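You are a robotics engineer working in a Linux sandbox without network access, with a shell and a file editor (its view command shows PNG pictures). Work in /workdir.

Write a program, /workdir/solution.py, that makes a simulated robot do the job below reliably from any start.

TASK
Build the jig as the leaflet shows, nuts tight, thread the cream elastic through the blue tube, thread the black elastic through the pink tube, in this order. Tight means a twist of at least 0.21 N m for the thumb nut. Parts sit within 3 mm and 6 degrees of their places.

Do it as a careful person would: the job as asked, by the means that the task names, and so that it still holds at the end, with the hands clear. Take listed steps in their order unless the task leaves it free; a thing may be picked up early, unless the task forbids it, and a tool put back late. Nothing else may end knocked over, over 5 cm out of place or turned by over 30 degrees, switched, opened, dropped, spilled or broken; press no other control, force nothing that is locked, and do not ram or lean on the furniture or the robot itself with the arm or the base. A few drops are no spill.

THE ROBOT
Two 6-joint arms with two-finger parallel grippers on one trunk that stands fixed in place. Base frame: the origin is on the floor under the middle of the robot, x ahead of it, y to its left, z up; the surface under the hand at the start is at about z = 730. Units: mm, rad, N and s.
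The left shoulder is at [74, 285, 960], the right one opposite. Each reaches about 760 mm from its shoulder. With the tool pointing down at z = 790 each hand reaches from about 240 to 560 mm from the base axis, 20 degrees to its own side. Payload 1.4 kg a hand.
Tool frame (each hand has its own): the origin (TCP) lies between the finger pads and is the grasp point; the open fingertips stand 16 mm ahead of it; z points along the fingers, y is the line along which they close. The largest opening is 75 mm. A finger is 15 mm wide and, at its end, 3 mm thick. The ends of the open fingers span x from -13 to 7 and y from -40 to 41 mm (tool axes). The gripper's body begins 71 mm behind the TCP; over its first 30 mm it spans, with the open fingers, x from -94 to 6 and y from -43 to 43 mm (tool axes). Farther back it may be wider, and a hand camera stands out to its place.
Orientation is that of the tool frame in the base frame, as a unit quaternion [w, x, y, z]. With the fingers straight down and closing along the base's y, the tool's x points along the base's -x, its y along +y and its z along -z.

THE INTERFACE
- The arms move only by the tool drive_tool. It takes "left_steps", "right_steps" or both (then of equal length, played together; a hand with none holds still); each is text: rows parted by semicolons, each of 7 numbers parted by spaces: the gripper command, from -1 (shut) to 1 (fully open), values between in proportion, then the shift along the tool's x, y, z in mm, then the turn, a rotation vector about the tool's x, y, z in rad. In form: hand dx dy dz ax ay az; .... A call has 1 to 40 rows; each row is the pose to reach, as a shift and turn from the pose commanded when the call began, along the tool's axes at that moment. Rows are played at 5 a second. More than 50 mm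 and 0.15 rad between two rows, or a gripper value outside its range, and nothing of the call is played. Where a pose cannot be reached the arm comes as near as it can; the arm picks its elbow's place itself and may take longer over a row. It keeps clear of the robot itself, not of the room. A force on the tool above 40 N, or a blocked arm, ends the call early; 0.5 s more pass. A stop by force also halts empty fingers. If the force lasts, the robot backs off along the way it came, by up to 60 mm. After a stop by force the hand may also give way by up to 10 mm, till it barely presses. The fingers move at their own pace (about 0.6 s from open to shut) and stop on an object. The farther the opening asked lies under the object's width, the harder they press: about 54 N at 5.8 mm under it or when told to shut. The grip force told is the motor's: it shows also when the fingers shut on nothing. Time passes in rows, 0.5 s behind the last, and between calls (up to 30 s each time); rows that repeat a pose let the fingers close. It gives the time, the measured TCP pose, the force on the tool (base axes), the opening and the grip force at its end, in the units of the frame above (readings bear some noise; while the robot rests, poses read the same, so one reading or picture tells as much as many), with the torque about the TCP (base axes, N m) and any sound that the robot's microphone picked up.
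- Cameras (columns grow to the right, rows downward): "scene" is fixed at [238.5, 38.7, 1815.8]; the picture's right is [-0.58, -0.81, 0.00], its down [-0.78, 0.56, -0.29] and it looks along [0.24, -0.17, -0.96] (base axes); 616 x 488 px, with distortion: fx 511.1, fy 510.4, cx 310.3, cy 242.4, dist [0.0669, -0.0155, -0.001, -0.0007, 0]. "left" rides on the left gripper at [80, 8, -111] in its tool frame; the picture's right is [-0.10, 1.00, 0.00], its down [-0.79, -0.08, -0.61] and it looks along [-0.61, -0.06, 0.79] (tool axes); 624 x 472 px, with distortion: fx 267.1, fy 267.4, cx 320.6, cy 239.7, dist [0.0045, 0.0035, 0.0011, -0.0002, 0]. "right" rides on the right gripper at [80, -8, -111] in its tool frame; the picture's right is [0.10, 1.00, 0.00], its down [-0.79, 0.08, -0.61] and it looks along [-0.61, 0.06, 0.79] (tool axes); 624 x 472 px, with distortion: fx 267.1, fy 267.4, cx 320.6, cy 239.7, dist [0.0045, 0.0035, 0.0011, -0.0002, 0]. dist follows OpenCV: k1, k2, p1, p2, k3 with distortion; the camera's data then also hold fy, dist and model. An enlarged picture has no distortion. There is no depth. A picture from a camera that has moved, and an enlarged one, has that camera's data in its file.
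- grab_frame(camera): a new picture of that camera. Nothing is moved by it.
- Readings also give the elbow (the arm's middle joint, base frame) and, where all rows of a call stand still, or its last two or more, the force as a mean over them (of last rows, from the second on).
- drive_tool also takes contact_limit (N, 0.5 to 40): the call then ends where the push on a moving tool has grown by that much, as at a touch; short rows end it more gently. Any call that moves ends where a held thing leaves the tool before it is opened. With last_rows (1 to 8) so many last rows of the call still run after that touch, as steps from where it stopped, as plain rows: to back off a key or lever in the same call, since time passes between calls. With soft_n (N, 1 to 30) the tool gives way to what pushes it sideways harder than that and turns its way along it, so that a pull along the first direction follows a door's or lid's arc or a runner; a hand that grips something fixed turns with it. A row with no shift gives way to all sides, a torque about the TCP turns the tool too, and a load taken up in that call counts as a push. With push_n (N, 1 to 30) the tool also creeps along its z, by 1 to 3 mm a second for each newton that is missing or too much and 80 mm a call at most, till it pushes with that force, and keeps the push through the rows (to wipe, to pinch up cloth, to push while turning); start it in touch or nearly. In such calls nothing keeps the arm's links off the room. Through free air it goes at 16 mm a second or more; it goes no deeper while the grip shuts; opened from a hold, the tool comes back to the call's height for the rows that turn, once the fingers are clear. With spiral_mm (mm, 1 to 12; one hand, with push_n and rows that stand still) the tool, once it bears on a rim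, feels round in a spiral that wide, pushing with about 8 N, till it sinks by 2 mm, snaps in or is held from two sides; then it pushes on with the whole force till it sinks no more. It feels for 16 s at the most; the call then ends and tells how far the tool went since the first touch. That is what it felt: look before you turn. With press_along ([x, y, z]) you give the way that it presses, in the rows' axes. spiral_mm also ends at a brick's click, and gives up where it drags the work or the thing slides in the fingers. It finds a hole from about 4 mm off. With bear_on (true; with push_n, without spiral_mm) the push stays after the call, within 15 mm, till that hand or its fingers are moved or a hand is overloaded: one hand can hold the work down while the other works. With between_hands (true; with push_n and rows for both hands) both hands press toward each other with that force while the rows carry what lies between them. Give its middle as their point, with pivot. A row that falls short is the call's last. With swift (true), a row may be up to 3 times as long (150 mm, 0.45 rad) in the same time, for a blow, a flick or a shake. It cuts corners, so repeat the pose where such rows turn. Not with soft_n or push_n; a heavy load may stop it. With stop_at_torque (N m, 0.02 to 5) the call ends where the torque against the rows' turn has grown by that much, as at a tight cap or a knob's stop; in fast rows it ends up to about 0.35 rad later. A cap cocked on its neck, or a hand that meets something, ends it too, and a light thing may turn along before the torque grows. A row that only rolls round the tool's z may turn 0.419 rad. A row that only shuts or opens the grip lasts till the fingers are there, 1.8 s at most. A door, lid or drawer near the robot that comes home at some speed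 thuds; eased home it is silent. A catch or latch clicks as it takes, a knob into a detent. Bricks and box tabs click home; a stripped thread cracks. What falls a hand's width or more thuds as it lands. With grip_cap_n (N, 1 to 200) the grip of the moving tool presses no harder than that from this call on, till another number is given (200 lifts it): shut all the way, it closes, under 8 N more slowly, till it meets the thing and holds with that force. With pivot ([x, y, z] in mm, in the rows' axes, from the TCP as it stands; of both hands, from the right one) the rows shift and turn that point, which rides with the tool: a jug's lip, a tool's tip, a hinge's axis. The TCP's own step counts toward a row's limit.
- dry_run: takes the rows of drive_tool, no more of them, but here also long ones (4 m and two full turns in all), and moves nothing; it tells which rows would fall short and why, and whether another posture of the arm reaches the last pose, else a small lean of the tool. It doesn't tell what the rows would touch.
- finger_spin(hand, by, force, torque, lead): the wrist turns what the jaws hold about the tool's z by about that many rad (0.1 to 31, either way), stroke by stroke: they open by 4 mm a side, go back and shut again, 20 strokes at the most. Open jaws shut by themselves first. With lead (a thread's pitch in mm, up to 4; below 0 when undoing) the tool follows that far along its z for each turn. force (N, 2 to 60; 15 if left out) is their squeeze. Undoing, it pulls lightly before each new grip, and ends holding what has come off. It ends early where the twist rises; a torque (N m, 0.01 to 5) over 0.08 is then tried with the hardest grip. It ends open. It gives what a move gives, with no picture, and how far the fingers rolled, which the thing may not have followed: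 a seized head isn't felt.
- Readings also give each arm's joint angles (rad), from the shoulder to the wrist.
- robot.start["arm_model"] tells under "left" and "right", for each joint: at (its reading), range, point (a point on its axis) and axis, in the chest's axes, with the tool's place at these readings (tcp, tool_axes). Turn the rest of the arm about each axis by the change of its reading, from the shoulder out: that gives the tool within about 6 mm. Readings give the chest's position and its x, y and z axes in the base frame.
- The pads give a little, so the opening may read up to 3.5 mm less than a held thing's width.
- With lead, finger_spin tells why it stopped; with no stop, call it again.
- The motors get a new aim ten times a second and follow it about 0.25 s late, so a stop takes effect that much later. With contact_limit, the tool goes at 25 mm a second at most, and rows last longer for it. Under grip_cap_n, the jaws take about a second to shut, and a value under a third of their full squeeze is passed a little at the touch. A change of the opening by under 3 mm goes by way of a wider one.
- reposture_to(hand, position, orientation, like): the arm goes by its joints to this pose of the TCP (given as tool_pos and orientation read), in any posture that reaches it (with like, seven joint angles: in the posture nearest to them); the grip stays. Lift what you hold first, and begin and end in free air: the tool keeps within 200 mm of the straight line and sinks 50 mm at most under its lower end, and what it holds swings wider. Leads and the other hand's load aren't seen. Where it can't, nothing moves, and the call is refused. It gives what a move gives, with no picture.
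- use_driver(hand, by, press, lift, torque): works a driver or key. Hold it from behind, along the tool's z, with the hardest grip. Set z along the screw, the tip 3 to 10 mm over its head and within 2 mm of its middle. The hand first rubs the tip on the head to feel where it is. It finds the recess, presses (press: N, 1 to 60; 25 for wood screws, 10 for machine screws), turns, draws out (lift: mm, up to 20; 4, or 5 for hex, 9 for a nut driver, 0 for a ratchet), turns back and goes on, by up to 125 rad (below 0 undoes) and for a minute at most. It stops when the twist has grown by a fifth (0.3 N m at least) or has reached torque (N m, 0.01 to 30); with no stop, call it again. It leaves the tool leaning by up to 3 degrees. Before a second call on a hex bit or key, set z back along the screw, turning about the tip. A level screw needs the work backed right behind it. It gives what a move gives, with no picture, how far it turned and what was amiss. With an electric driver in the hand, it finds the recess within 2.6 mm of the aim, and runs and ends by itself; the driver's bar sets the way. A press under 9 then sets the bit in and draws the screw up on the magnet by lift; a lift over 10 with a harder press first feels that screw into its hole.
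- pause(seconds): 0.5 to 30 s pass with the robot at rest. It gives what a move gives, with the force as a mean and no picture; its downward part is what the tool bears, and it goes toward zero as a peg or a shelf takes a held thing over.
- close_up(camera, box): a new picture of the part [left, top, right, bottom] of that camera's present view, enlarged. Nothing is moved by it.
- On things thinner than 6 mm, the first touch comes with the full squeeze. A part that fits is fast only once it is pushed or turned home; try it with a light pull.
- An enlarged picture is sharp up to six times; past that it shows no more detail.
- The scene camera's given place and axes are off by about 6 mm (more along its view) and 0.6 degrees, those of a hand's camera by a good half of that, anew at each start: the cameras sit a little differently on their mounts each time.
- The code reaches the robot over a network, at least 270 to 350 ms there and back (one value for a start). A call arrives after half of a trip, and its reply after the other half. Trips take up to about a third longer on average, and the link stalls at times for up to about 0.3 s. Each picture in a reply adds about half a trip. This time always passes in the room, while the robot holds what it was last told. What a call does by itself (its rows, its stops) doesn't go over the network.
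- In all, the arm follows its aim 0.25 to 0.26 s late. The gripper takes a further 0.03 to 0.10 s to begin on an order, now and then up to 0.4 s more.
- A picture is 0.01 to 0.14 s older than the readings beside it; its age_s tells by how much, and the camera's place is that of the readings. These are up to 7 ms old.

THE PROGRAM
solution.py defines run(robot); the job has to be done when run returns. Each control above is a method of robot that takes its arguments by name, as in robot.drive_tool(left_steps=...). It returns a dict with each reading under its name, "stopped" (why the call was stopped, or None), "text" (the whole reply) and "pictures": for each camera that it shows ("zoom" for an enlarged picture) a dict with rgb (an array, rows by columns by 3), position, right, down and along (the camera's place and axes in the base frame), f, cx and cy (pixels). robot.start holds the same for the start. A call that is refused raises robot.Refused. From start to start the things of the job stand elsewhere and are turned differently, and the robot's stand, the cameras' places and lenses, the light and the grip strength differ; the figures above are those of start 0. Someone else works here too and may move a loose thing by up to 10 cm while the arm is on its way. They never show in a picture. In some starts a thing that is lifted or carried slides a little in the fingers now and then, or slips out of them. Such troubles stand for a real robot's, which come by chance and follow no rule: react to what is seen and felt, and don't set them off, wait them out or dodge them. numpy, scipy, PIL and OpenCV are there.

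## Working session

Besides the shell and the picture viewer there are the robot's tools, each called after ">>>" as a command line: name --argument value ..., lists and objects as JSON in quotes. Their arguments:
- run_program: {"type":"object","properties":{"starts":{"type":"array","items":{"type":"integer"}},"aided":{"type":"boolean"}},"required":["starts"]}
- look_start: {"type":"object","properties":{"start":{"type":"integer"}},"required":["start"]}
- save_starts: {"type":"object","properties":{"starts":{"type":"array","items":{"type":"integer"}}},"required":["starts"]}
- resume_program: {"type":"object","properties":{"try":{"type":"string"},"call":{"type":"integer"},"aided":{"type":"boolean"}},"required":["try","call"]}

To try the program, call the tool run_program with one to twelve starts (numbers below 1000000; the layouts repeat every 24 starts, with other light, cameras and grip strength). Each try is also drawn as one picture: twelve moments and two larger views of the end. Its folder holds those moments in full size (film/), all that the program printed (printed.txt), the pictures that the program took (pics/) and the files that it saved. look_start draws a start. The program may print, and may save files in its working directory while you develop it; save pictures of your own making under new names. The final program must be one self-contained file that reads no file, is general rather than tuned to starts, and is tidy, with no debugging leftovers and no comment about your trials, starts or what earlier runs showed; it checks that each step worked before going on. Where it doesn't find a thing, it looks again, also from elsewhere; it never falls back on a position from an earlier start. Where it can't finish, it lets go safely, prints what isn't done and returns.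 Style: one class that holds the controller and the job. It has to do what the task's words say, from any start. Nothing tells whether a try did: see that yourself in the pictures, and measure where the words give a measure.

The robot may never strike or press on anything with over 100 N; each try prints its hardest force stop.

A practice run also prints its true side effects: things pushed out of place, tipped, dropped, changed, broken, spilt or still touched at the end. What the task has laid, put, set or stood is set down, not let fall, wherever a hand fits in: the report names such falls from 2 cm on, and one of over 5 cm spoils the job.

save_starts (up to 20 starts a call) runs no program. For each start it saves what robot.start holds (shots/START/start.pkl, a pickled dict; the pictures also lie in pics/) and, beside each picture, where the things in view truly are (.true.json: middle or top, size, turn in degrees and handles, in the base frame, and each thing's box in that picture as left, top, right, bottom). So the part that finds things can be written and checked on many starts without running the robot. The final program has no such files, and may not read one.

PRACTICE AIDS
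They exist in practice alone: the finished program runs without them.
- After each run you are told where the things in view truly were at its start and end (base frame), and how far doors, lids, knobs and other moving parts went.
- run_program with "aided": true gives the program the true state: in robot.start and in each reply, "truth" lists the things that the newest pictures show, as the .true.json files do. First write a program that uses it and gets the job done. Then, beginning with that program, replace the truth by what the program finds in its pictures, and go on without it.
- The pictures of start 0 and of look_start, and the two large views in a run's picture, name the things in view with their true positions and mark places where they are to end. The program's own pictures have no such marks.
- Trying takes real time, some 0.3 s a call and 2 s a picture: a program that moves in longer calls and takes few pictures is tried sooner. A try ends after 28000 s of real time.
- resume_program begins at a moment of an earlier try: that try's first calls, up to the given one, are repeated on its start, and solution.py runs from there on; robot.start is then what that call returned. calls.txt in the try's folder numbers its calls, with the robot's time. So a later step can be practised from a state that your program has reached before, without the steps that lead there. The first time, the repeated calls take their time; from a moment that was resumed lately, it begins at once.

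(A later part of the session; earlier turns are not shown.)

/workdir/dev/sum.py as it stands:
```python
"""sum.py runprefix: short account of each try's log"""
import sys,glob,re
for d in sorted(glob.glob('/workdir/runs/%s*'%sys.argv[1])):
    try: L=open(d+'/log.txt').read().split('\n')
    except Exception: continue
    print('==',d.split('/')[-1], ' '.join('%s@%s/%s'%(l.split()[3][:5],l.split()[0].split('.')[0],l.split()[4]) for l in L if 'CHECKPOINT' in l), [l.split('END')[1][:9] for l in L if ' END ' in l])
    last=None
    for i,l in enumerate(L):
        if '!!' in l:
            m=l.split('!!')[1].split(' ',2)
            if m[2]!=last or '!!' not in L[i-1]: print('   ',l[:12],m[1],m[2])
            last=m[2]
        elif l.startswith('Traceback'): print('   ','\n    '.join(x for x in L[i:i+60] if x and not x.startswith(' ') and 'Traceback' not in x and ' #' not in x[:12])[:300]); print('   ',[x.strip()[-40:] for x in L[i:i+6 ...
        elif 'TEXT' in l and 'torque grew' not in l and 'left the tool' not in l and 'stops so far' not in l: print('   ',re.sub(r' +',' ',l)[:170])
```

>>> run_program --starts '[0,3,6,7,8,10,11,1,5,26,28,33]' --aided true

```text
start 0: the program ran to its end; ended at 1483 s after 586 calls; force stops 0; side effects: none; picture: runs/031_start0/film.png
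truly, at the start (base frame, mm): jig base middle [534.0, -174.0, 782.0], turned -151.0 degrees; bunched blue tube middle [587.0, -451.0, 754.0], turned -43.0 degrees; guide pipe middle [247.0, -346.0, 774.0], turned -130.0 degrees; clamp bar middle [340.0, -414.0, 736.0], turned -99.0 degrees; bunched pink tube middle [327.0, -129.0, 754.0], turned -94.0 degrees; guide pipe middle [534.0, -318.0, 774.0], turned -155.0 degrees; clamp bar middle [311.0, -485.0, 736.0], turned 121.0 degrees; thumb nut middle [442.0, -593.0, 738.0], turned -88.0 degrees; thumb nut middle [408.0, -327.0, 738.0], turned 112.0 degrees; cream elastic middle [367.0, 186.0, 732.0]; blue tube top [587.0, -451.0, 754.0], turned -43.0 degrees; black elastic middle [459.0, 275.0, 731.0]; pink tube top [327.0, -129.0, 754.0], turned -94.0 degrees; bodkin middle [303.0, 64.0, 732.0], turned -108.0 degrees; bodkin middle [461.0, 136.0, 732.0], turned -80.0 degrees
truly, at the end (base frame, mm): jig base middle [475.0, -116.0, 782.0], turned 96.0 degrees; bunched blue tube middle [520.0, -113.0, 788.0], turned 6.0 degrees; guide pipe middle [430.0, -119.0, 787.0], turned -174.0 degrees; clamp bar middle [471.0, -82.0, 805.0], turned -84.0 degrees; bunched pink tube middle [430.0, -121.0, 788.0], turned -174.0 degrees; guide pipe middle [520.0, -110.0, 787.0], turned -174.0 degrees; clamp bar middle [478.0, -150.0, 805.0], turned 96.0 degrees; thumb nut middle [478.0, -150.0, 819.0], turned 55.0 degrees; thumb nut middle [472.0, -81.0, 819.0], turned -86.0 degrees; cream elastic middle [521.0, -112.0, 763.0]; blue tube top [520.0, -113.0, 788.0], turned 6.0 degrees; black elastic middle [433.0, -117.0, 763.0]; pink tube top [430.0, -121.0, 788.0], turned -174.0 degrees; bodkin middle [450.0, -286.0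, 732.0], turned -84.0 degrees; bodkin middle [543.0, -283.0, 732.0], turned -84.0 degrees

start 3: the program ran to its end; ended at 1506 s after 601 calls; force stops 0; side effects: none; picture: runs/031_start3/film.png
truly, at the start (base frame, mm): jig base middle [548.0, -140.0, 782.0], turned -90.0 degrees; bunched blue tube middle [362.0, -124.0, 754.0], turned -165.0 degrees; guide pipe middle [664.0, -516.0, 774.0], turned -163.0 degrees; clamp bar middle [538.0, -296.0, 736.0], turned -80.0 degrees; bunched pink tube middle [374.0, -339.0, 754.0], turned 128.0 degrees; guide pipe middle [342.0, -444.0, 774.0], turned 17.0 degrees; clamp bar middle [379.0, -566.0, 736.0], turned -37.0 degrees; thumb nut middle [683.0, -263.0, 738.0], turned -35.0 degrees; thumb nut middle [350.0, -261.0, 738.0], turned 105.0 degrees; cream elastic middle [431.0, 220.0, 732.0]; blue tube top [362.0, -124.0, 754.0], turned -165.0 degrees; black elastic middle [536.0, 233.0, 732.0]; pink tube top [374.0, -339.0, 754.0], turned 128.0 degrees; bodkin middle [395.0, 86.0, 732.0], turned -95.0 degrees; bodkin middle [590.0, 106.0, 732.0], turned -57.0 degrees
truly, at the end (base frame, mm): jig base middle [402.0, -203.0, 782.0], turned -81.0 degrees; bunched blue tube middle [358.0, -213.0, 787.0], turned -171.0 degrees; guide pipe middle [447.0, -198.0, 788.0], turned -170.0 degrees; clamp bar middle [396.0, -171.0, 806.0], turned -80.0 degrees; bunched pink tube middle [447.0, -198.0, 788.0], turned -171.0 degrees; guide pipe middle [358.0, -213.0, 787.0], turned -171.0 degrees; clamp bar middle [408.0, -238.0, 806.0], turned 100.0 degrees; thumb nut middle [396.0, -169.0, 820.0], turned -95.0 degrees; thumb nut middle [408.0, -237.0, 820.0], turned -91.0 degrees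; cream elastic middle [362.0, -207.0, 763.0]; blue tube top [358.0, -213.0, 787.0], turned -171.0 degrees; black elastic middle [449.0, -192.0, 763.0]; pink tube top [447.0, -198.0, 788.0], turned -171.0 degrees; bodkin middle [389.0, -380.0, 740.0], turned -80.0 degrees; bodkin middle [475.0, -365.0, 742.0], turned -80.0 degrees

start 6: the program ran to its end; ended at 1555 s after 614 calls; force stops 0; side effects: none; picture: runs/031_start6/film.png
truly, at the start (base frame, mm): jig base middle [513.0, -216.0, 782.0], turned -84.0 degrees; bunched blue tube middle [448.0, -480.0, 754.0], turned 27.0 degrees; guide pipe middle [393.0, -257.0, 774.0], turned -134.0 degrees; clamp bar middle [507.0, -582.0, 736.0], turned -43.0 degrees; bunched pink tube middle [662.0, -80.0, 754.0], turned -106.0 degrees; guide pipe middle [384.0, -570.0, 774.0], turned -111.0 degrees; clamp bar middle [651.0, -371.0, 736.0], turned 164.0 degrees; thumb nut middle [427.0, -332.0, 738.0], turned -29.0 degrees; thumb nut middle [650.0, -265.0, 738.0], turned -32.0 degrees; cream elastic middle [576.0, 260.0, 663.0]; blue tube top [448.0, -480.0, 754.0], turned 27.0 degrees; black elastic middle [547.0, 167.0, 733.0]; pink tube top [662.0, -80.0, 754.0], turned -106.0 degrees; bodkin middle [529.0, 30.0, 744.0], turned -88.0 degrees; bodkin middle [566.0, 134.0, 735.0], turned -93.0 degrees
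truly, at the end (base frame, mm): jig base middle [393.0, -217.0, 782.0], turned -85.0 degrees; bunched blue tube middle [348.0, -223.0, 788.0], turned 5.0 degrees; guide pipe middle [348.0, -222.0, 787.0], turned 5.0 degrees; clamp bar middle [395.0, -252.0, 805.0], turned 95.0 degrees; bunched pink tube middle [438.0, -215.0, 787.0], turned -175.0 degrees; guide pipe middle [438.0, -214.0, 787.0], turned 5.0 degrees; clamp bar middle [389.0, -184.0, 805.0], turned 95.0 degrees; thumb nut middle [396.0, -252.0, 819.0], turned 175.0 degrees; thumb nut middle [390.0, -183.0, 819.0], turned -173.0 degrees; cream elastic middle [354.0, -215.0, 764.0]; blue tube top [348.0, -223.0, 788.0], turned 5.0 degrees; black elastic middle [440.0, -210.0, 763.0]; pink tube top [438.0, -215.0, 787.0], turned -175.0 degrees; bodkin middle [369.0, -391.0, 743.0], turned -85.0 degrees; bodkin middle [458.0, -386.0, 741.0], turned -85.0 degrees

start 7: the program ran to its end; ended at 1426 s after 544 calls; force stops 0; side effects: none; picture: runs/031_start7/film.png
truly, at the start (base frame, mm): jig base middle [510.0, -168.0, 782.0], turned -173.0 degrees; bunched blue tube middle [330.0, -195.0, 754.0], turned -97.0 degrees; guide pipe middle [292.0, -472.0, 774.0], turned -46.0 degrees; clamp bar middle [642.0, -302.0, 736.0], turned 159.0 degrees; bunched pink tube middle [626.0, -422.0, 754.0], turned 118.0 degrees; guide pipe middle [579.0, -303.0, 774.0], turned -127.0 degrees; clamp bar middle [353.0, -554.0, 736.0], turned 73.0 degrees; thumb nut middle [451.0, -420.0, 738.0], turned -67.0 degrees; thumb nut middle [697.0, -421.0, 738.0], turned 165.0 degrees; cream elastic middle [397.0, 180.0, 732.0]; blue tube top [330.0, -195.0, 754.0], turned -97.0 degrees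; black elastic middle [595.0, 190.0, 732.0]; pink tube top [626.0, -422.0, 754.0], turned 118.0 degrees; bodkin middle [347.0, 51.0, 732.0], turned -101.0 degrees; bodkin middle [532.0, 67.0, 732.0], turned -108.0 degrees; kettle lid middle [-135.0, -771.0, 1075.0], turned to -0.0 degrees (shut 0.0, open 82.0)
truly, at the end (base frame, mm): jig base middle [411.0, -175.0, 782.0], turned 97.0 degrees; bunched blue tube middle [454.0, -167.0, 788.0], turned -173.0 degrees; guide pipe middle [455.0, -167.0, 787.0], turned 7.0 degrees; clamp bar middle [415.0, -208.0, 805.0], turned 98.0 degrees; bunched pink tube middle [366.0, -179.0, 787.0], turned 7.0 degrees; guide pipe middle [366.0, -179.0, 787.0], turned 7.0 degrees; clamp bar middle [407.0, -140.0, 805.0], turned 98.0 degrees; thumb nut middle [406.0, -140.0, 819.0], turned 100.0 degrees; thumb nut middle [415.0, -209.0, 819.0], turned 94.0 degrees; cream elastic middle [458.0, -162.0, 764.0]; blue tube top [454.0, -167.0, 788.0], turned -173.0 degrees; black elastic middle [370.0, -176.0, 763.0]; pink tube top [366.0, -179.0, 787.0], turned 7.0 degrees; bodkin middle [392.0, -349.0, 737.0], turned -83.0 degrees; bodkin middle [481.0, -338.0, 743.0], turned -83.0 degrees
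truly, parts that move: kettle lid turns from 0 (shut) to 82 (open) degrees: -0 at the start, -0 to -0 on the way, -0 at the end

start 8: the program ran to its end; ended at 1595 s after 666 calls; force stops 0; side effects: none; picture: runs/031_start8/film.png
truly, at the start (base frame, mm): jig base middle [614.0, -125.0, 782.0], turned -104.0 degrees; bunched blue tube middle [437.0, -118.0, 754.0], turned 146.0 degrees; guide pipe middle [628.0, -408.0, 774.0], turned 103.0 degrees; clamp bar middle [582.0, -588.0, 736.0], turned 117.0 degrees; bunched pink tube middle [441.0, -300.0, 754.0], turned -121.0 degrees; guide pipe middle [367.0, -331.0, 774.0], turned 112.0 degrees; clamp bar middle [413.0, -497.0, 736.0], turned 120.0 degrees; thumb nut middle [529.0, -474.0, 738.0], turned 167.0 degrees; thumb nut middle [506.0, -404.0, 738.0], turned 148.0 degrees; cream elastic middle [478.0, 211.0, 732.0]; blue tube top [437.0, -118.0, 754.0], turned 146.0 degrees; black elastic middle [649.0, 171.0, 732.0]; pink tube top [441.0, -300.0, 754.0], turned -121.0 degrees; bodkin middle [410.0, 90.0, 732.0], turned -110.0 degrees; kettle base middle [-82.0, -720.0, 871.0], turned 180.0 degrees; kettle middle [-114.0, -720.0, 974.0], turned 180.0 degrees
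truly, at the end (base frame, mm): jig base middle [394.0, -179.0, 782.0], turned -75.0 degrees; bunched blue tube middle [351.0, -193.0, 787.0], turned -165.0 degrees; guide pipe middle [438.0, -169.0, 787.0], turned -165.0 degrees; clamp bar middle [386.0, -147.0, 805.0], turned 105.0 degrees; bunched pink tube middle [438.0, -168.0, 788.0], turned -165.0 degrees; guide pipe middle [351.0, -192.0, 787.0], turned -165.0 degrees; clamp bar middle [402.0, -214.0, 805.0], turned 105.0 degrees; thumb nut middle [385.0, -146.0, 819.0], turned -54.0 degrees; thumb nut middle [403.0, -213.0, 819.0], turned -91.0 degrees; cream elastic middle [355.0, -188.0, 763.0]; blue tube top [351.0, -193.0, 787.0], turned -165.0 degrees; black elastic middle [441.0, -161.0, 763.0]; pink tube top [438.0, -168.0, 788.0], turned -165.0 degrees; bodkin middle [398.0, -357.0, 739.0], turned -74.0 degrees; bodkin middle [483.0, -330.0, 740.0], turned -74.0 degrees

start 10: the program ran to its end; ended at 1355 s after 535 calls; force stops 0; side effects: none; picture: runs/031_start10/film.png
truly, at the start (base frame, mm): jig base middle [551.0, -114.0, 782.0], turned 78.0 degrees; bunched blue tube middle [491.0, -453.0, 754.0], turned 104.0 degrees; guide pipe middle [403.0, -605.0, 774.0], turned 127.0 degrees; clamp bar middle [351.0, -500.0, 736.0], turned 85.0 degrees; bunched pink tube middle [513.0, -273.0, 754.0], turned -165.0 degrees; guide pipe middle [612.0, -376.0, 774.0], turned -75.0 degrees; clamp bar middle [598.0, -539.0, 736.0], turned 74.0 degrees; thumb nut middle [387.0, -393.0, 738.0], turned -93.0 degrees; thumb nut middle [374.0, -273.0, 738.0], turned -43.0 degrees; cream elastic middle [406.0, 227.0, 732.0]; blue tube top [491.0, -453.0, 754.0], turned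 104.0 degrees; black elastic middle [462.0, 290.0, 728.0]; pink tube top [513.0, -273.0, 754.0], turned -165.0 degrees; bodkin middle [358.0, 96.0, 732.0], turned -100.0 degrees; bodkin middle [471.0, 153.0, 740.0], turned -78.0 degrees
truly, at the end (base frame, mm): jig base middle [441.0, -131.0, 782.0], turned 94.0 degrees; bunched blue tube middle [486.0, -126.0, 787.0], turned 4.0 degrees; guide pipe middle [486.0, -127.0, 787.0], turned -176.0 degrees; clamp bar middle [438.0, -97.0, 805.0], turned 94.0 degrees; bunched pink tube middle [396.0, -132.0, 788.0], turned 4.0 degrees; guide pipe middle [396.0, -133.0, 787.0], turned -176.0 degrees; clamp bar middle [443.0, -165.0, 805.0], turned 94.0 degrees; thumb nut middle [443.0, -165.0, 819.0], turned 109.0 degrees; thumb nut middle [439.0, -96.0, 819.0], turned 145.0 degrees; cream elastic middle [488.0, -124.0, 764.0]; blue tube top [486.0, -126.0, 787.0], turned 4.0 degrees; black elastic middle [399.0, -133.0, 762.0]; pink tube top [396.0, -132.0, 788.0], turned 4.0 degrees; bodkin middle [407.0, -305.0, 732.0], turned -87.0 degrees; bodkin middle [498.0, -300.0, 738.0], turned -86.0 degrees

start 11: the program ran to its end; ended at 1326 s after 530 calls; force stops 0; side effects: none; picture: runs/031_start11/film.png
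truly, at the start (base frame, mm): jig base middle [512.0, -167.0, 782.0], turned -169.0 degrees; bunched blue tube middle [527.0, -422.0, 754.0], turned 18.0 degrees; guide pipe middle [687.0, -293.0, 774.0], turned -178.0 degrees; clamp bar middle [378.0, -515.0, 736.0], turned 29.0 degrees; bunched pink tube middle [381.0, -331.0, 754.0], turned -156.0 degrees; guide pipe middle [609.0, -337.0, 774.0], turned 39.0 degrees; clamp bar middle [652.0, -423.0, 736.0], turned -89.0 degrees; thumb nut middle [547.0, -306.0, 738.0], turned -62.0 degrees; thumb nut middle [487.0, -522.0, 738.0], turned 126.0 degrees; cream elastic middle [451.0, 217.0, 733.0]; blue tube top [527.0, -422.0, 754.0], turned 18.0 degrees; black elastic middle [605.0, 254.0, 732.0]; pink tube top [381.0, -331.0, 754.0], turned -156.0 degrees; bodkin middle [436.0, 80.0, 744.0], turned -87.0 degrees; bodkin middle [553.0, 127.0, 732.0], turned -97.0 degrees
truly, at the end (base frame, mm): jig base middle [433.0, -137.0, 782.0], turned 97.0 degrees; bunched blue tube middle [477.0, -131.0, 787.0], turned 7.0 degrees; guide pipe middle [388.0, -141.0, 787.0], turned -173.0 degrees; clamp bar middle [428.0, -103.0, 805.0], turned 97.0 degrees; bunched pink tube middle [388.0, -140.0, 788.0], turned -173.0 degrees; guide pipe middle [477.0, -130.0, 787.0], turned 7.0 degrees; clamp bar middle [437.0, -171.0, 805.0], turned -83.0 degrees; thumb nut middle [437.0, -171.0, 819.0], turned 43.0 degrees; thumb nut middle [428.0, -102.0, 819.0], turned -92.0 degrees; cream elastic middle [481.0, -126.0, 764.0]; blue tube top [477.0, -131.0, 787.0], turned 7.0 degrees; black elastic middle [392.0, -139.0, 764.0]; pink tube top [388.0, -140.0, 788.0], turned -173.0 degrees; bodkin middle [409.0, -315.0, 741.0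], turned -83.0 degrees; bodkin middle [500.0, -302.0, 741.0], turned -83.0 degrees

start 1: the program ran to its end; ended at 1352 s after 561 calls; force stops 0; side effects: jig bodkin1 is still touched; picture: runs/031_start1/film.png
truly, at the start (base frame, mm): jig base middle [516.0, -152.0, 782.0], turned 83.0 degrees; bunched blue tube middle [399.0, -437.0, 754.0], turned 166.0 degrees; guide pipe middle [517.0, -313.0, 774.0], turned 157.0 degrees; clamp bar middle [705.0, -375.0, 736.0], turned -150.0 degrees; bunched pink tube middle [432.0, -343.0, 754.0], turned -30.0 degrees; guide pipe middle [417.0, -574.0, 774.0], turned -44.0 degrees; clamp bar middle [594.0, -488.0, 736.0], turned -68.0 degrees; thumb nut middle [682.0, -133.0, 738.0], turned 172.0 degrees; thumb nut middle [608.0, -302.0, 738.0], turned 50.0 degrees; cream elastic middle [421.0, 253.0, 732.0]; blue tube top [399.0, -437.0, 754.0], turned 166.0 degrees; black elastic middle [600.0, 189.0, 732.0]; pink tube top [432.0, -343.0, 754.0], turned -30.0 degrees; bodkin middle [410.0, 115.0, 732.0], turned -85.0 degrees; bodkin middle [559.0, 56.0, 732.0], turned -98.0 degrees
truly, at the end (base frame, mm): jig base middle [431.0, -121.0, 782.0], turned 94.0 degrees; bunched blue tube middle [475.0, -120.0, 788.0], turned 4.0 degrees; guide pipe middle [476.0, -117.0, 787.0], turned -176.0 degrees; clamp bar middle [435.0, -156.0, 805.0], turned -86.0 degrees; bunched pink tube middle [387.0, -126.0, 788.0], turned 4.0 degrees; guide pipe middle [386.0, -124.0, 787.0], turned 4.0 degrees; clamp bar middle [429.0, -88.0, 805.0], turned -85.0 degrees; thumb nut middle [434.0, -156.0, 819.0], turned 48.0 degrees; thumb nut middle [428.0, -87.0, 819.0], turned -108.0 degrees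; cream elastic middle [478.0, -109.0, 764.0]; blue tube top [475.0, -120.0, 788.0], turned 4.0 degrees; black elastic middle [222.0, 377.0, 941.0]; pink tube top [387.0, -126.0, 788.0], turned 4.0 degrees; bodkin middle [291.0, 399.0, 987.0], turned 22.0 degrees; bodkin middle [489.0, -287.0, 742.0], turned -86.0 degrees

start 5: the program ran to its end; ended at 1583 s after 646 calls; force stops 0; side effects: none; picture: runs/031_start5/film.png
truly, at the start (base frame, mm): jig base middle [427.0, -220.0, 782.0], turned -75.0 degrees; bunched blue tube middle [574.0, -617.0, 754.0], turned -112.0 degrees; guide pipe middle [694.0, -333.0, 774.0], turned 129.0 degrees; clamp bar middle [398.0, -519.0, 736.0], turned -58.0 degrees; bunched pink tube middle [692.0, -494.0, 754.0], turned 137.0 degrees; guide pipe middle [469.0, -359.0, 774.0], turned 56.0 degrees; clamp bar middle [272.0, -274.0, 736.0], turned -1.0 degrees; thumb nut middle [309.0, -404.0, 738.0], turned -157.0 degrees; thumb nut middle [365.0, -403.0, 738.0], turned 163.0 degrees; cream elastic middle [385.0, 185.0, 732.0]; blue tube top [574.0, -617.0, 754.0], turned -112.0 degrees; black elastic middle [514.0, 168.0, 732.0]; pink tube top [692.0, -494.0, 754.0], turned 137.0 degrees; bodkin middle [367.0, 47.0, 732.0], turned -87.0 degrees; bodkin middle [501.0, 30.0, 732.0], turned -88.0 degrees
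truly, at the end (base frame, mm): jig base middle [427.0, -220.0, 782.0], turned -75.0 degrees; bunched blue tube middle [383.0, -232.0, 788.0], turned 14.0 degrees; guide pipe middle [470.0, -210.0, 787.0], turned -165.0 degrees; clamp bar middle [417.0, -188.0, 805.0], turned -75.0 degrees; bunched pink tube middle [471.0, -210.0, 788.0], turned -165.0 degrees; guide pipe middle [384.0, -233.0, 787.0], turned 15.0 degrees; clamp bar middle [435.0, -255.0, 805.0], turned -74.0 degrees; thumb nut middle [436.0, -253.0, 819.0], turned 80.0 degrees; thumb nut middle [418.0, -187.0, 819.0], turned -11.0 degrees; cream elastic middle [387.0, -232.0, 762.0]; blue tube top [383.0, -232.0, 788.0], turned 14.0 degrees; black elastic middle [474.0, -207.0, 763.0]; pink tube top [471.0, -210.0, 788.0], turned -165.0 degrees; bodkin middle [432.0, -396.0, 732.0], turned -74.0 degrees; bodkin middle [516.0, -371.0, 732.0], turned -75.0 degrees

start 26: the program ran to its end; ended at 69 s after 23 calls; force stops 0; side effects: none; picture: runs/031_start26/film.png
truly, at the start (base frame, mm): jig base middle [571.0, -138.0, 782.0], turned 11.0 degrees; bunched blue tube middle [548.0, -446.0, 754.0], turned -93.0 degrees; guide pipe middle [348.0, -274.0, 774.0], turned 97.0 degrees; clamp bar middle [386.0, -441.0, 736.0], turned -171.0 degrees; bunched pink tube middle [555.0, -328.0, 754.0], turned 9.0 degrees; guide pipe middle [470.0, -403.0, 774.0], turned 106.0 degrees; clamp bar middle [442.0, -289.0, 736.0], turned 127.0 degrees; thumb nut middle [323.0, -65.0, 738.0], turned 99.0 degrees; thumb nut middle [371.0, -594.0, 738.0], turned 152.0 degrees; cream elastic middle [427.0, 233.0, 730.0]; blue tube top [548.0, -446.0, 754.0], turned -93.0 degrees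; black elastic middle [484.0, 213.0, 732.0]; pink tube top [555.0, -328.0, 754.0], turned 9.0 degrees; bodkin middle [372.0, 106.0, 732.0], turned -104.0 degrees; bodkin middle [474.0, 75.0, 743.0], turned -85.0 degrees; kettle base middle [-132.0, -770.0, 871.0], turned 180.0 degrees
truly, at the end (base frame, mm): jig base middle [571.0, -138.0, 782.0], turned 11.0 degrees; bunched blue tube middle [548.0, -446.0, 754.0], turned -93.0 degrees; guide pipe middle [348.0, -274.0, 774.0], turned 97.0 degrees; clamp bar middle [386.0, -441.0, 736.0], turned -171.0 degrees; bunched pink tube middle [555.0, -328.0, 754.0], turned 9.0 degrees; guide pipe middle [470.0, -403.0, 774.0], turned 106.0 degrees; clamp bar middle [442.0, -289.0, 736.0], turned 127.0 degrees; thumb nut middle [323.0, -65.0, 738.0], turned 99.0 degrees; thumb nut middle [371.0, -594.0, 738.0], turned 152.0 degrees; cream elastic middle [427.0, 233.0, 730.0]; blue tube top [548.0, -446.0, 754.0], turned -93.0 degrees; black elastic middle [484.0, 213.0, 732.0]; pink tube top [555.0, -328.0, 754.0], turned 9.0 degrees; bodkin middle [372.0, 106.0, 732.0], turned -104.0 degrees

start 28: the program ran to its end; ended at 67 s after 23 calls; force stops 0; side effects: none; picture: runs/031_start28/film.png
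truly, at the start (base frame, mm): jig base middle [542.0, -175.0, 782.0], turned -105.0 degrees; bunched blue tube middle [299.0, -341.0, 754.0], turned -57.0 degrees; guide pipe middle [446.0, -338.0, 774.0], turned -127.0 degrees; clamp bar middle [277.0, -170.0, 736.0], turned 169.0 degrees; bunched pink tube middle [351.0, -594.0, 754.0], turned -79.0 degrees; guide pipe middle [272.0, -268.0, 774.0], turned -5.0 degrees; clamp bar middle [565.0, -412.0, 736.0], turned 90.0 degrees; thumb nut middle [710.0, -283.0, 738.0], turned 94.0 degrees; thumb nut middle [377.0, -87.0, 738.0], turned 161.0 degrees; cream elastic middle [347.0, 293.0, 726.0]; blue tube top [299.0, -341.0, 754.0], turned -57.0 degrees; black elastic middle [519.0, 235.0, 732.0]; pink tube top [351.0, -594.0, 754.0], turned -79.0 degrees; bodkin middle [334.0, 157.0, 740.0], turned -87.0 degrees; bodkin middle [491.0, 99.0, 732.0], turned -92.0 degrees
truly, at the end (base frame, mm): jig base middle [542.0, -175.0, 782.0], turned -105.0 degrees; bunched blue tube middle [299.0, -341.0, 754.0], turned -57.0 degrees; guide pipe middle [446.0, -338.0, 774.0], turned -127.0 degrees; clamp bar middle [277.0, -170.0, 736.0], turned 169.0 degrees; bunched pink tube middle [351.0, -594.0, 754.0], turned -79.0 degrees; guide pipe middle [272.0, -268.0, 774.0], turned -5.0 degrees; clamp bar middle [565.0, -412.0, 736.0], turned 90.0 degrees; thumb nut middle [710.0, -283.0, 738.0], turned 94.0 degrees; thumb nut middle [377.0, -87.0, 738.0], turned 161.0 degrees; cream elastic middle [347.0, 293.0, 726.0]; blue tube top [299.0, -341.0, 754.0], turned -57.0 degrees; black elastic middle [519.0, 235.0, 732.0]; pink tube top [351.0, -594.0, 754.0], turned -79.0 degrees; bodkin middle [334.0, 157.0, 740.0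], turned -87.0 degrees; bodkin middle [491.0, 99.0, 732.0], turned -92.0 degrees

start 33: the program ran to its end; ended at 71 s after 23 calls; force stops 0; side effects: none; picture: runs/031_start33/film.png
truly, at the start (base frame, mm): jig base middle [541.0, -177.0, 782.0], turned 92.0 degrees; bunched blue tube middle [586.0, -386.0, 754.0], turned 31.0 degrees; guide pipe middle [621.0, -288.0, 774.0], turned 103.0 degrees; clamp bar middle [389.0, -423.0, 736.0], turned -167.0 degrees; bunched pink tube middle [365.0, -208.0, 754.0], turned -152.0 degrees; guide pipe middle [436.0, -277.0, 774.0], turned -64.0 degrees; clamp bar middle [619.0, -501.0, 736.0], turned 108.0 degrees; thumb nut middle [534.0, -304.0, 738.0], turned -19.0 degrees; thumb nut middle [390.0, -144.0, 738.0], turned 98.0 degrees; cream elastic middle [432.0, 257.0, 732.0]; blue tube top [586.0, -386.0, 754.0], turned 31.0 degrees; black elastic middle [533.0, 224.0, 732.0]; pink tube top [365.0, -208.0, 754.0], turned -152.0 degrees; bodkin middle [434.0, 119.0, 743.0], turned -80.0 degrees; bodkin middle [565.0, 88.0, 732.0], turned -68.0 degrees; kettle lid middle [-86.0, -721.0, 1075.0], turned to -0.0 degrees (shut 0.0, open 82.0)
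truly, at the end (base frame, mm): jig base middle [541.0, -177.0, 782.0], turned 92.0 degrees; bunched blue tube middle [586.0, -386.0, 754.0], turned 31.0 degrees; guide pipe middle [621.0, -288.0, 774.0], turned 103.0 degrees; clamp bar middle [389.0, -423.0, 736.0], turned -167.0 degrees; bunched pink tube middle [365.0, -208.0, 754.0], turned -152.0 degrees; guide pipe middle [436.0, -277.0, 774.0], turned -64.0 degrees; clamp bar middle [619.0, -501.0, 736.0], turned 108.0 degrees; thumb nut middle [534.0, -304.0, 738.0], turned -19.0 degrees; thumb nut middle [390.0, -144.0, 738.0], turned 98.0 degrees; cream elastic middle [432.0, 257.0, 732.0]; blue tube top [586.0, -386.0, 754.0], turned 31.0 degrees; black elastic middle [533.0, 224.0, 732.0]; pink tube top [365.0, -208.0, 754.0], turned -152.0 degrees; bodkin middle [434.0, 119.0, 743.0], turned -80.0 degrees
truly, parts that move: kettle lid turns from 0 (shut) to 82 (open) degrees: -0 at the start, -0 to -0 on the way, -0 at the end
```

```bash
cd /workdir; python3 dev/sum.py 031 | cut -c1-230; tail -12 runs/031_start26/log.txt | cut -c1-200
```

```text
== 031_start0 surve@67/23 set_b@119/36 lay_t@172/59 lay_t@212/77 slide@307/123 slide@396/167 fit_b@448/195 fit_b@533/244 fit_b@537/246 screw@826/341 fit_b@830/343 screw@1139/448 threa@1363/534 threa@1477/584 [' cpu 176 ']
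== 031_start1 surve@69/23 set_b@99/37 lay_t@139/54 lay_t@174/71 slide@250/111 slide@314/145 fit_b@387/186 fit_b@489/243 fit_b@494/245 screw@801/352 fit_b@804/354 screw@1116/462 threa@1294/535 [' cpu 141 ']
    1331.4 #551  lay_handy no free place for the black elastic's bodkin
    1333.3 #552  lay_handy no free place for the black elastic's bodkin
    1334.8 #553  lay_handy no free place for the black elastic's bodkin
    1336.8 #554  lay_handy no free place for the black elastic's bodkin
    1338.5 #555  lay_handy no free place for the black elastic's bodkin
    1340.5 #556  lay_handy no free place for the black elastic's bodkin
    1341.8 #557  lay_handy no free place for the black elastic's bodkin
    1341.8 #557  line a pose is out of reach
    1343.4 #558  lay_handy no free place for the black elastic's bodkin
    1343.4 #558  line a pose is out of reach
    1344.8 #559  lay_handy no free place for the black elastic's bodkin
    1344.8 #559  line a pose is out of reach
== 031_start10 surve@69/23 set_b@97/36 lay_t@144/58 lay_t@193/79 slide@257/112 slide@322/146 fit_b@367/170 fit_b@442/209 fit_b@446/211 screw@743/305 fit_b@746/307 screw@1035/403 threa@1230/479 threa@1349/533 [' cpu 153 ']
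== 031_start11 surve@67/23 set_b@118/41 lay_t@154/58 lay_t@188/75 slide@244/104 slide@300/133 fit_b@346/159 fit_b@440/213 fit_b@444/215 screw@733/312 fit_b@737/314 screw@1016/404 threa@1204/476 threa@1320/528 [' cpu 168 ']
== 031_start26 CHECK@if/checkpoint(self, [' cpu 28 b']
    AttributeError: Can't get local object 'script.<locals>.<lambda>'
    ['File "solution.py", line 2711, in work', 'ile "solution.py", line 2695, in persist', ' "solution.py", line 2822, in checkpoint']
== 031_start28 CHECK@if/checkpoint(self, [' cpu 25 b']
    AttributeError: Can't get local object 'script.<locals>.<lambda>'
    ['File "solution.py", line 2711, in work', 'ile "solution.py", line 2695, in persist', ' "solution.py", line 2822, in checkpoint']
== 031_start3 surve@68/23 set_b@182/57 lay_t@248/88 lay_t@292/109 slide@362/144 slide@420/171 fit_b@466/194 fit_b@542/238 fit_b@547/240 screw@890/370 fit_b@894/372 screw@1198/472 threa@1378/543 threa@1500/599 [' cpu 200 ']
== 031_start33 CHECK@if/checkpoint(self, [' cpu 30 b']
    AttributeError: Can't get local object 'script.<locals>.<lambda>'
    ['File "solution.py", line 2711, in work', 'ile "solution.py", line 2695, in persist', ' "solution.py", line 2822, in checkpoint']
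== 031_start5 surve@70/23 set_b@74/25 lay_t@124/47 lay_t@176/71 slide@238/103 slide@303/136 fit_b@343/158 fit_b@379/176 fit_b@383/178 fit_b@403/187 screw@727/305 fit_b@730/307 screw@1049/420 threa@1233/491 threa@1577/644 [' cpu 19
     400.1 #185  travel the thumb nut slipped out of the fingers
    1290.8 #518  feed the black elastic's bodkin didn't go into the pipe
    1325.9 #534  travel the black elastic's bodkin slipped out of the fingers
== 031_start6 surve@69/23 set_b@147/52 lay_t@184/69 lay_t@228/90 slide@292/121 slide@362/154 fit_b@438/193 fit_b@541/248 fit_b@546/250 screw@835/345 fit_b@839/347 screw@1149/449 threa@1355/531 threa@1549/612 [' cpu 170 ']
== 031_start7 surve@66/23 set_b@161/50 lay_t@201/68 lay_t@243/88 slide@301/118 slide@365/149 fit_b@405/169 fit_b@484/211 fit_b@488/213 screw@792/315 fit_b@796/317 screw@1098/415 threa@1293/489 threa@1419/542 [' cpu 196 ']
== 031_start8 surve@131/44 set_b@220/72 lay_t@281/101 lay_t@335/129 slide@393/159 slide@501/207 fit_b@542/230 fit_b@614/270 fit_b@618/272 screw@1004/432 fit_b@1008/434 screw@1282/526 threa@1447/597 threa@1589/664 [' cpu 223 ']
      61.0 #21   calibrate the base wasn't seen often enough
     427.2 #172  see_held the guide pipe isn't seen in the fingers
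    return step(*args)
  File "solution.py", line 2798, in inner
    if name in CHECKPOINTS: checkpoint(self, name)
                            ~~~~~~~~~~^^^^^^^^^^^^
  File "solution.py", line 2822, in checkpoint
    pickle.dump(state, open("state_%d.pkl" % (DEV["calls"] + DEV.get("first", 0)), "wb"))
    ~~~~~~~~~~~^^^^^^^^^^^^^^^^^^^^^^^^^^^^^^^^^^^^^^^^^^^^^^^^^^^^^^^^^^^^^^^^^^^^^^^^^^
AttributeError: Can't get local object 'script.<locals>.<lambda>'

  68.4 #23   END cpu 28 blue@543,-446 pink@549,-329 pipe@339,-274 pipe@468,-404
  68.4 #23   bar@383,-442 bar@437,-289 nut@365,-600 nut@313,-67
  68.4 #23   base [566.0 -138.4 730.0|z 0.00 0.00 1.00] 11.82 x [ 0.  -0.2 -0.   0.9  0.  -1.2] [-1.1 -1.3 -0.4]
```

```bash
cd /workdir; n=$(grep -n "take_bodkin yellow" runs/031_start1/log.txt | head -1 | cut -d: -f1); sed -n "$n,$((n+36))p" runs/031_start1/log.txt | cut -c1-170; echo; grep -n "base_in" runs/031_start8/log.txt | head -12 | cut -c1-170; n=$(grep -n "!! see_held" runs/031_start8/log.txt | head -1 | cut -d: -f1); sed -n "$((n-16)),$((n+2))p" runs/031_start8/log.txt | cut -c1-170
```

```text
1298.7 #536     take_bodkin yellow -0.68
1298.7 #536      spot_bodkin left yellow
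1298.7 #536       scan left 0.00 0.00
1300.8 #537        travel left [340.0 300.0 990.0|z 0.00 0.00 -1.00] off [-2.6 -3.2 -0.3] 1.1deg F [-2.1  0.4 -1.1] w 0.00 -> None cpu 0.1
1300.8 #538        look left v135 zoom 1.0 cpu 0.1
1303.7 #539        travel left [442.1 181.8 990.0|z 0.33 -0.10 -0.94] off [-1.4 -1.7 -0.3] 0.6deg F [-2.1  1.6 -1.7] w 0.00 -> None cpu 0.1
1303.7 #540        look left v136 zoom 1.0 cpu 0.1
1306.7 #541        travel left [298.8 118.4 990.0|z 0.00 0.00 -1.00] off [-0.4  1.3 -0.5] 0.6deg F [ 1.7 -1.5  0.1] w 0.00 -> None cpu 0.1
1306.7 #542        look left v137 zoom 1.0 cpu 0.1
1306.7 #542       scan -> (v135,v136,v137)
1306.7 #542       map_table (v135,v136,v137)
1306.7 #542      spot_bodkin -> yellow@550,71
1306.7 #542      measure_bodkin left yellow@550,71
1306.7 #542       viewpoint left [549.7  71.1 735. ] 230 -3.27 0.70
1311.1 #543        travel left [501.8 73.8 843.9|z 0.64 -0.09 -0.77] off [0.5 2.7 1.9] 0.4deg F [ 0.3 -0.2  0.9] w 0.00 -> None cpu 0.2
1311.1 #544       look left v138 zoom 2.0 cpu 0.1
1311.1 #544       bodkin [552.4 69.3 732.3|z -0.00 -0.00 1.00] [-97.   -0.3] misfit 0.03 slimmer 2.15
1311.1 #544       viewpoint left [552.4  69.3 732.3] 230 -3.26 1.35
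1315.7 #545        travel left [537.4 126.4 835.6|z 0.30 -0.26 -0.92] off [3.6 1.2 2.5] 0.8deg F [-3.2  0.   0. ] w 0.00 -> None cpu 0.2
1315.7 #546       look left v139 zoom 1.9 cpu 0.1
1315.7 #546       bodkin [552.9 68.8 731.7|z 0.00 0.00 1.00] [-97.3   0. ] misfit 0.14 slimmer -0.26
1315.7 #546      measure_bodkin -> v139
1315.7 #546      bodkin_grasp left yellow@553,69 v139 ((-63,0),(-66,1),(-60,1)) (-0.68) (0,-0.15,0.15)
1315.7 #546      bodkin_grasp left yellow@553,69 v139 list9 (0,-0.30,-0.60,-0.85) list14
1315.7 #546      bodkin_grasp -> ([551.0 56.2 744.3|z -0.10 -0.75 -0.66],26.00)
1315.7 #546      pinch left yellow@553,69 ([551.0 56.2 744.3|z -0.10 -0.75 -0.66],26.00)
1325.0 #547       travel left [551.0 56.2 786.3|z -0.10 -0.75 -0.66] off [2.6 0.1 2.6] 0.6deg F [-3.3  0.5  0.4] w 25.90 -> None cpu 0.4
1325.0 #548       look left v140 zoom 2.5 cpu 0.1
1325.0 #548       pinch [-1.1 -3.6  0.1  0.   0.  -0.2] misfit 0.22
1325.0 #548       close_on left yellow@556,67 [554.4 54.7 744.3|z -0.10 -0.75 -0.66] [ 0.  0. 30.]
1329.8 #550        fingers left 0 -> 6.50
1331.4 #551        line left [554.4 54.7 774.3|z -0.10 -0.75 -0.66] off [-1.4  2.4 -8.5] 1.2deg F [-0.5 -1.3 -1.8] w 6.50 -> True
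1331.4 #551       close_on -> True
1331.4 #551      pinch -> True
1331.4 #551      lay_handy left
1331.4 #551      !! lay_handy no free place for the black elastic's bodkin
1331.4 #551     !! take_bodkin no free place for the black elastic's bodkin

16:  13.7 #9     base_in v0 -> [ 1.4 -1.3 -1.1 -0.3 -0.4 -0. ] fit(0.44 n456 c1.00 [674.1 -147.4 723.1|z -0.01 0.05 1.00]) cpu 1.1
22:  27.2 #11     base_in v4 1.00 -> None fit(0.32 n445 c0.97 [626.4 -115.2 747.2|z -0.06 -0.01 1.00]) cpu 3.0
25:  34.5 #13     base_in v5 1.00 -> None fit(0.24 n346 c0.80 [634.6 -127.0 734.1|z 0.01 0.07 1.00]) cpu 3.1
28:  40.9 #15     base_in v6 1.00 -> None fit(0.26 n349 c0.81 [619.8 -117.3 715.1|z -0.03 -0.04 1.00]) cpu 3.0
31:  49.0 #17     base_in v7 1.00 -> None fit(0.29 n435 c0.95 [634.8 -116.5 735.8|z 0.01 0.05 1.00]) cpu 3.1
34:  56.3 #19     base_in v8 1.00 -> [ 2.6 -3.1  3.5 -0.6 -0.6 -0. ] fit(0.81 n360 c0.84 [611.7 -113.4 756.7|z -0.04 -0.07 1.00]) cpu 1.6
37:  61.0 #21     base_in v9 1.00 -> [ 1.8  0.6 -1.  -0.1 -0.6 -0.5] fit(0.81 n421 c1.00 [597.5 -116.5 724.9|z 0.00 -0.01 1.00]) cpu 1.3
56:  78.3 #30     base_in v10 -> [ 0.8 -4.2  5.9 -1.  -0.1 -0.1] fit(0.84 n442 c0.96 [603.9 -124.0 745.2|z -0.04 0.00 1.00]) cpu 0.7
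62:  91.6 #32     base_in v14 1.00 -> [ 1.7 -4.9  4.6 -0.9 -0.2  0. ] fit(0.84 n455 c1.00 [601.0 -126.7 737.7|z -0.03 0.00 1.00]) cpu 1.6
65:  97.7 #34     base_in v15 1.00 -> [ 0.9 -1.7  0.2 -0.2 -0.1 -0.1] fit(0.79 n404 c0.96 [597.5 -126.5 731.3|z -0.01 -0.00 1.00]) cpu 1.5
68: 102.2 #36     base_in v16 1.00 -> [ 1.7 -0.5  0.2 -0.4 -0.3  0.3] fit(0.89 n461 c0.96 [593.5 -126.2 729.8|z -0.01 -0.01 1.00]) cpu 1.4
71: 108.5 #38     base_in v17 0.40 -> [ 2.2 -2.6 -0.8 -0.4 -0.   0.2] fit(0.82 n456 c0.94 [598.0 -125.3 729.0|z -0.01 0.00 1.00]) cpu 0.6
 404.0 #162      sight right pipe@607,-412 True
 404.0 #163       look right v44 zoom 2.2 cpu 0.1
 404.0 #163      sight -> True
 404.0 #163      close_on right pipe@608,-410 [606.1 -403.0 813.8|z 0.23 -0.88 -0.42]
 412.7 #168       settle right [606.1 -403.0 813.8|z 0.23 -0.88 -0.42] off [7.6 1.3 7.1] 2.0deg F [-4.  -1.4  0.5] w 54.70 -> 10.70
 414.1 #169       fingers right 0 -> 23.70
 415.5 #170       line right [606.1 -403.0 843.8|z 0.23 -0.88 -0.42] off [-2.2 -2.3 -8.9] 1.1deg F [ 3.5 -0.5 -0.9] w 23.70 -> True
 415.5 #170      close_on -> True
 415.5 #170     pick -> True
 415.5 #170    take -> pipe@608,-410
 415.5 #170    enter_tube right 45.00
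 415.5 #170     hover right [-78.0 45.0 73.0|z 1.00 0.00 -0.00]
 427.2 #171      travel right [382.4 -48.5 815.9|z 0.11 -0.40 -0.91] off [-0.8  0.6  1. ] 0.5deg F [-0.1  1.   0.1] w 23.70 -> None cpu 3.5
 427.2 #171      gauge right [-78.0 45.0 73.0|z 1.00 0.00 -0.00]
 427.2 #172       look right v45 zoom 1.5 cpu 0.1
 427.2 #172       see_held v45
 427.2 #172       !! see_held the guide pipe isn't seen in the fingers
 427.2 #172      !! gauge the guide pipe isn't seen in the fingers
 427.2 #172     !! hover the guide pipe isn't seen in the fingers
```

```bash
cd /workdir; n=$(grep -n "take_bodkin yellow" runs/031_start5/log.txt | head -1 | cut -d: -f1); sed -n "$n,$((n+175))p" runs/031_start5/log.txt | grep -v "travel\|viewpoint\|base_in\|-> v\|lane_view\|watch_bodkin\|measure_b" | cut -c1-170 | head -80
```

```text
1237.3 #492     take_bodkin yellow -0.68
1237.3 #492      spot_bodkin left yellow
1237.3 #492       scan left 0.00 0.00
1239.6 #494        look left v136 zoom 1.0 cpu 0.1
1242.5 #496        look left v137 zoom 1.0 cpu 0.1
1245.4 #498        look left v138 zoom 1.0 cpu 0.1
1245.4 #498       scan -> (v136,v137,v138)
1245.4 #498       map_table (v136,v137,v138)
1245.4 #498      spot_bodkin -> yellow@493,31
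1249.7 #500       look left v139 zoom 2.0 cpu 0.1
1249.7 #500       bodkin [496.2 23.1 730.8|z 0.00 -0.01 1.00] [-87.9  -0.4] misfit 0.05 slimmer 4.85
1254.2 #502       look left v140 zoom 1.9 cpu 0.1
1254.2 #502       bodkin [497.5 23.5 730.4|z 0.00 -0.00 1.00] [-88.3  -0.1] misfit 0.12 slimmer 6.62
1254.2 #502      bodkin_grasp left yellow@497,23 v140 ((-63,0),(-66,1),(-60,1)) (-0.68) (0,-0.15,0.15)
1254.2 #502      bodkin_grasp -> ([494.6 90.8 745.3|z 0.02 -0.63 -0.78],26.00)
1254.2 #502      pinch left yellow@497,23 ([494.6 90.8 745.3|z 0.02 -0.63 -0.78],26.00)
1261.7 #504       look left v141 zoom 3.5 cpu 0.1
1261.7 #504       pinch [-5.3  1.6 -0.1  0.  -0.   0.2] misfit 0.60
1261.7 #504       close_on left yellow@498,29 [495.9 96.1 745.3|z 0.02 -0.63 -0.78] [ 0.  0. 30.]
1266.2 #506        fingers left 0 -> 6.40
1267.8 #507        line left [495.9 96.1 775.3|z 0.02 -0.63 -0.78] off [ 2.   0.8 -1.1] 0.1deg F [ 0.5 -0.3 -0.8] w 6.40 -> True
1267.8 #507       close_on -> True
1267.8 #507      pinch -> True
1267.8 #507     take_bodkin -> yellow@498,29
1267.8 #507     aim_bodkin yellow@498,29 45.00
 [-166.6   -1.3    6.1]] 1.30
1273.2 #510        look right v142 zoom 1.9 cpu 0.1
 [-166.6   -1.3    6.1]] 0.55
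1276.9 #512        look right v143 zoom 1.8 cpu 0.1
1276.9 #512       watch [-72.7   1.9  -5.9] [ 0.7 -3.2] was [-76.6  -1.8   5.9] misfit 0.21
1280.0 #513      line left [414.6 -20.4 805.2|z 0.16 -0.65 -0.74] off [0.4 1.7 2.2] 0.7deg F [0.3 1.  2. ] w 6.40 -> True
1281.4 #514      settle left [414.6 -20.4 805.2|z 0.16 -0.65 -0.74] off [-1.6  2.1  0.9] 0.2deg F [-0.2  1.1  0.9] w 6.40 -> 1.22
 [-147.5   -1.     0.7]] None
1281.4 #515        look right v144 zoom 1.9 cpu 0.1
1281.4 #515       watch [-57.4  -0.6   2.1] [-0.1 -0.7] was [-57.5  -1.1   0.3] misfit 0.04
1289.1 #517     pushed [-116.8 -1.8 -10.9|z 0.03 0.02 1.00] short 11.68 [-2.4  2.7  0.7]
1290.8 #518     line left [409.6 -3.4 800.8|z 0.17 -0.65 -0.74] off [ 0.9 -3.5  0.9] 1.0deg F [ 2.  -1.7 -0.2] w 6.40 -> True
1290.8 #518    !! feed the black elastic's bodkin didn't go into the pipe
1290.8 #518   !! thread the black elastic's bodkin didn't go into the pipe
the black elastic's bodkin didn't go into the pipe
1290.8 #518   free_hands
1292.4 #519    line left [410.5 -6.9 841.7|z 0.17 -0.66 -0.73] off [ 6.7 -4.   7. ] 2.0deg F [-0.3 -0.3 -0.9] w 6.40 -> True
1292.4 #519    put_down left
1292.4 #519     lay_handy left
1297.1 #521      let_go left 24 [ 0.  0. 50.]
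1298.5 #522       fingers left 24 -> 24.30
1300.0 #523       line left [504.6 90.4 797.3|z 0.11 -0.67 -0.74] off [ 7.2 -2.   2.7] 1.6deg F [-0.1  0.1 -0.5] w 24.30 -> True
1300.0 #523   thread yellow 45.00
1300.0 #523    feed yellow 45.00
1300.0 #523     park right
1301.7 #524     take_bodkin yellow -0.68
1306.0 #526       look left v145 zoom 2.1 cpu 0.1
1306.0 #526       bodkin [512.7 17.8 733.0|z -0.00 0.00 1.00] [-82.    0.1] misfit 0.00 slimmer 2.40
1310.5 #528       look left v146 zoom 1.9 cpu 0.1
1310.5 #528       bodkin [514.3 18.2 732.2|z -0.00 -0.00 1.00] [-81.8  -0. ] misfit 0.28 slimmer 4.23
1310.5 #528      bodkin_grasp left yellow@514,18 v146 ((-63,0),(-66,1),(-60,1)) (-0.68) (0,-0.15,0.15)
1310.5 #528      bodkin_grasp -> ([504.6 85.1 745.3|z 0.09 -0.62 -0.78],26.00)
1310.5 #528      pinch left yellow@514,18 ([504.6 85.1 745.3|z 0.09 -0.62 -0.78],26.00)
1317.5 #530       look left v147 zoom 3.5 cpu 0.1
1317.5 #530       pinch [-5.5  1.8 -0.1  0.  -0.   0.2] misfit 0.60
1317.5 #530       close_on left yellow@515,24 [505.4 90.8 745.3|z 0.09 -0.62 -0.78] [ 0.  0. 30.]
1322.4 #532        fingers left 0 -> 6.70
1324.0 #533        line left [505.4 90.8 775.3|z 0.09 -0.62 -0.78] off [ 2.1 -0.9  0.1] 0.4deg F [ 0.7  0.1 -1.5] w 6.70 -> True
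1324.0 #533       close_on -> True
1324.0 #533      pinch -> True
1324.0 #533     take_bodkin -> yellow@515,24
1324.0 #533     aim_bodkin yellow@515,24 45.00
1325.9 #534         TEXT drive_tool stopped in row 5 (left hand): the held thing left the tool; the commanded pose is now the measured one
1325.9 #534     !! aim_bodkin the black elastic's bodkin slipped out of the fingers
1325.9 #534    !! feed the black elastic's bodkin slipped out of the fingers
1325.9 #534   !! thread the black elastic's bodkin slipped out of the fingers
the black elastic's bodkin slipped out of the fingers
1325.9 #534   free_hands
1327.5 #535    line left [453.9 28.3 848.4|z 0.12 -0.61 -0.78] off [ 0.7  2.4 -4.4] 1.2deg F [ 0.4  0.1 -1.3] w 0.00 -> True
1327.5 #535   thread yellow 45.00
1327.5 #535    feed yellow 45.00
1327.5 #535     park right
1328.7 #536     take_bodkin yellow -0.68
1333.4 #538       look left v148 zoom 2.1 cpu 0.1
1333.4 #538       bodkin [485.2 -7.6 746.0|z -0.00 0.04 1.00] [-90.2   2.2] misfit 0.07 slimmer 1.26
```

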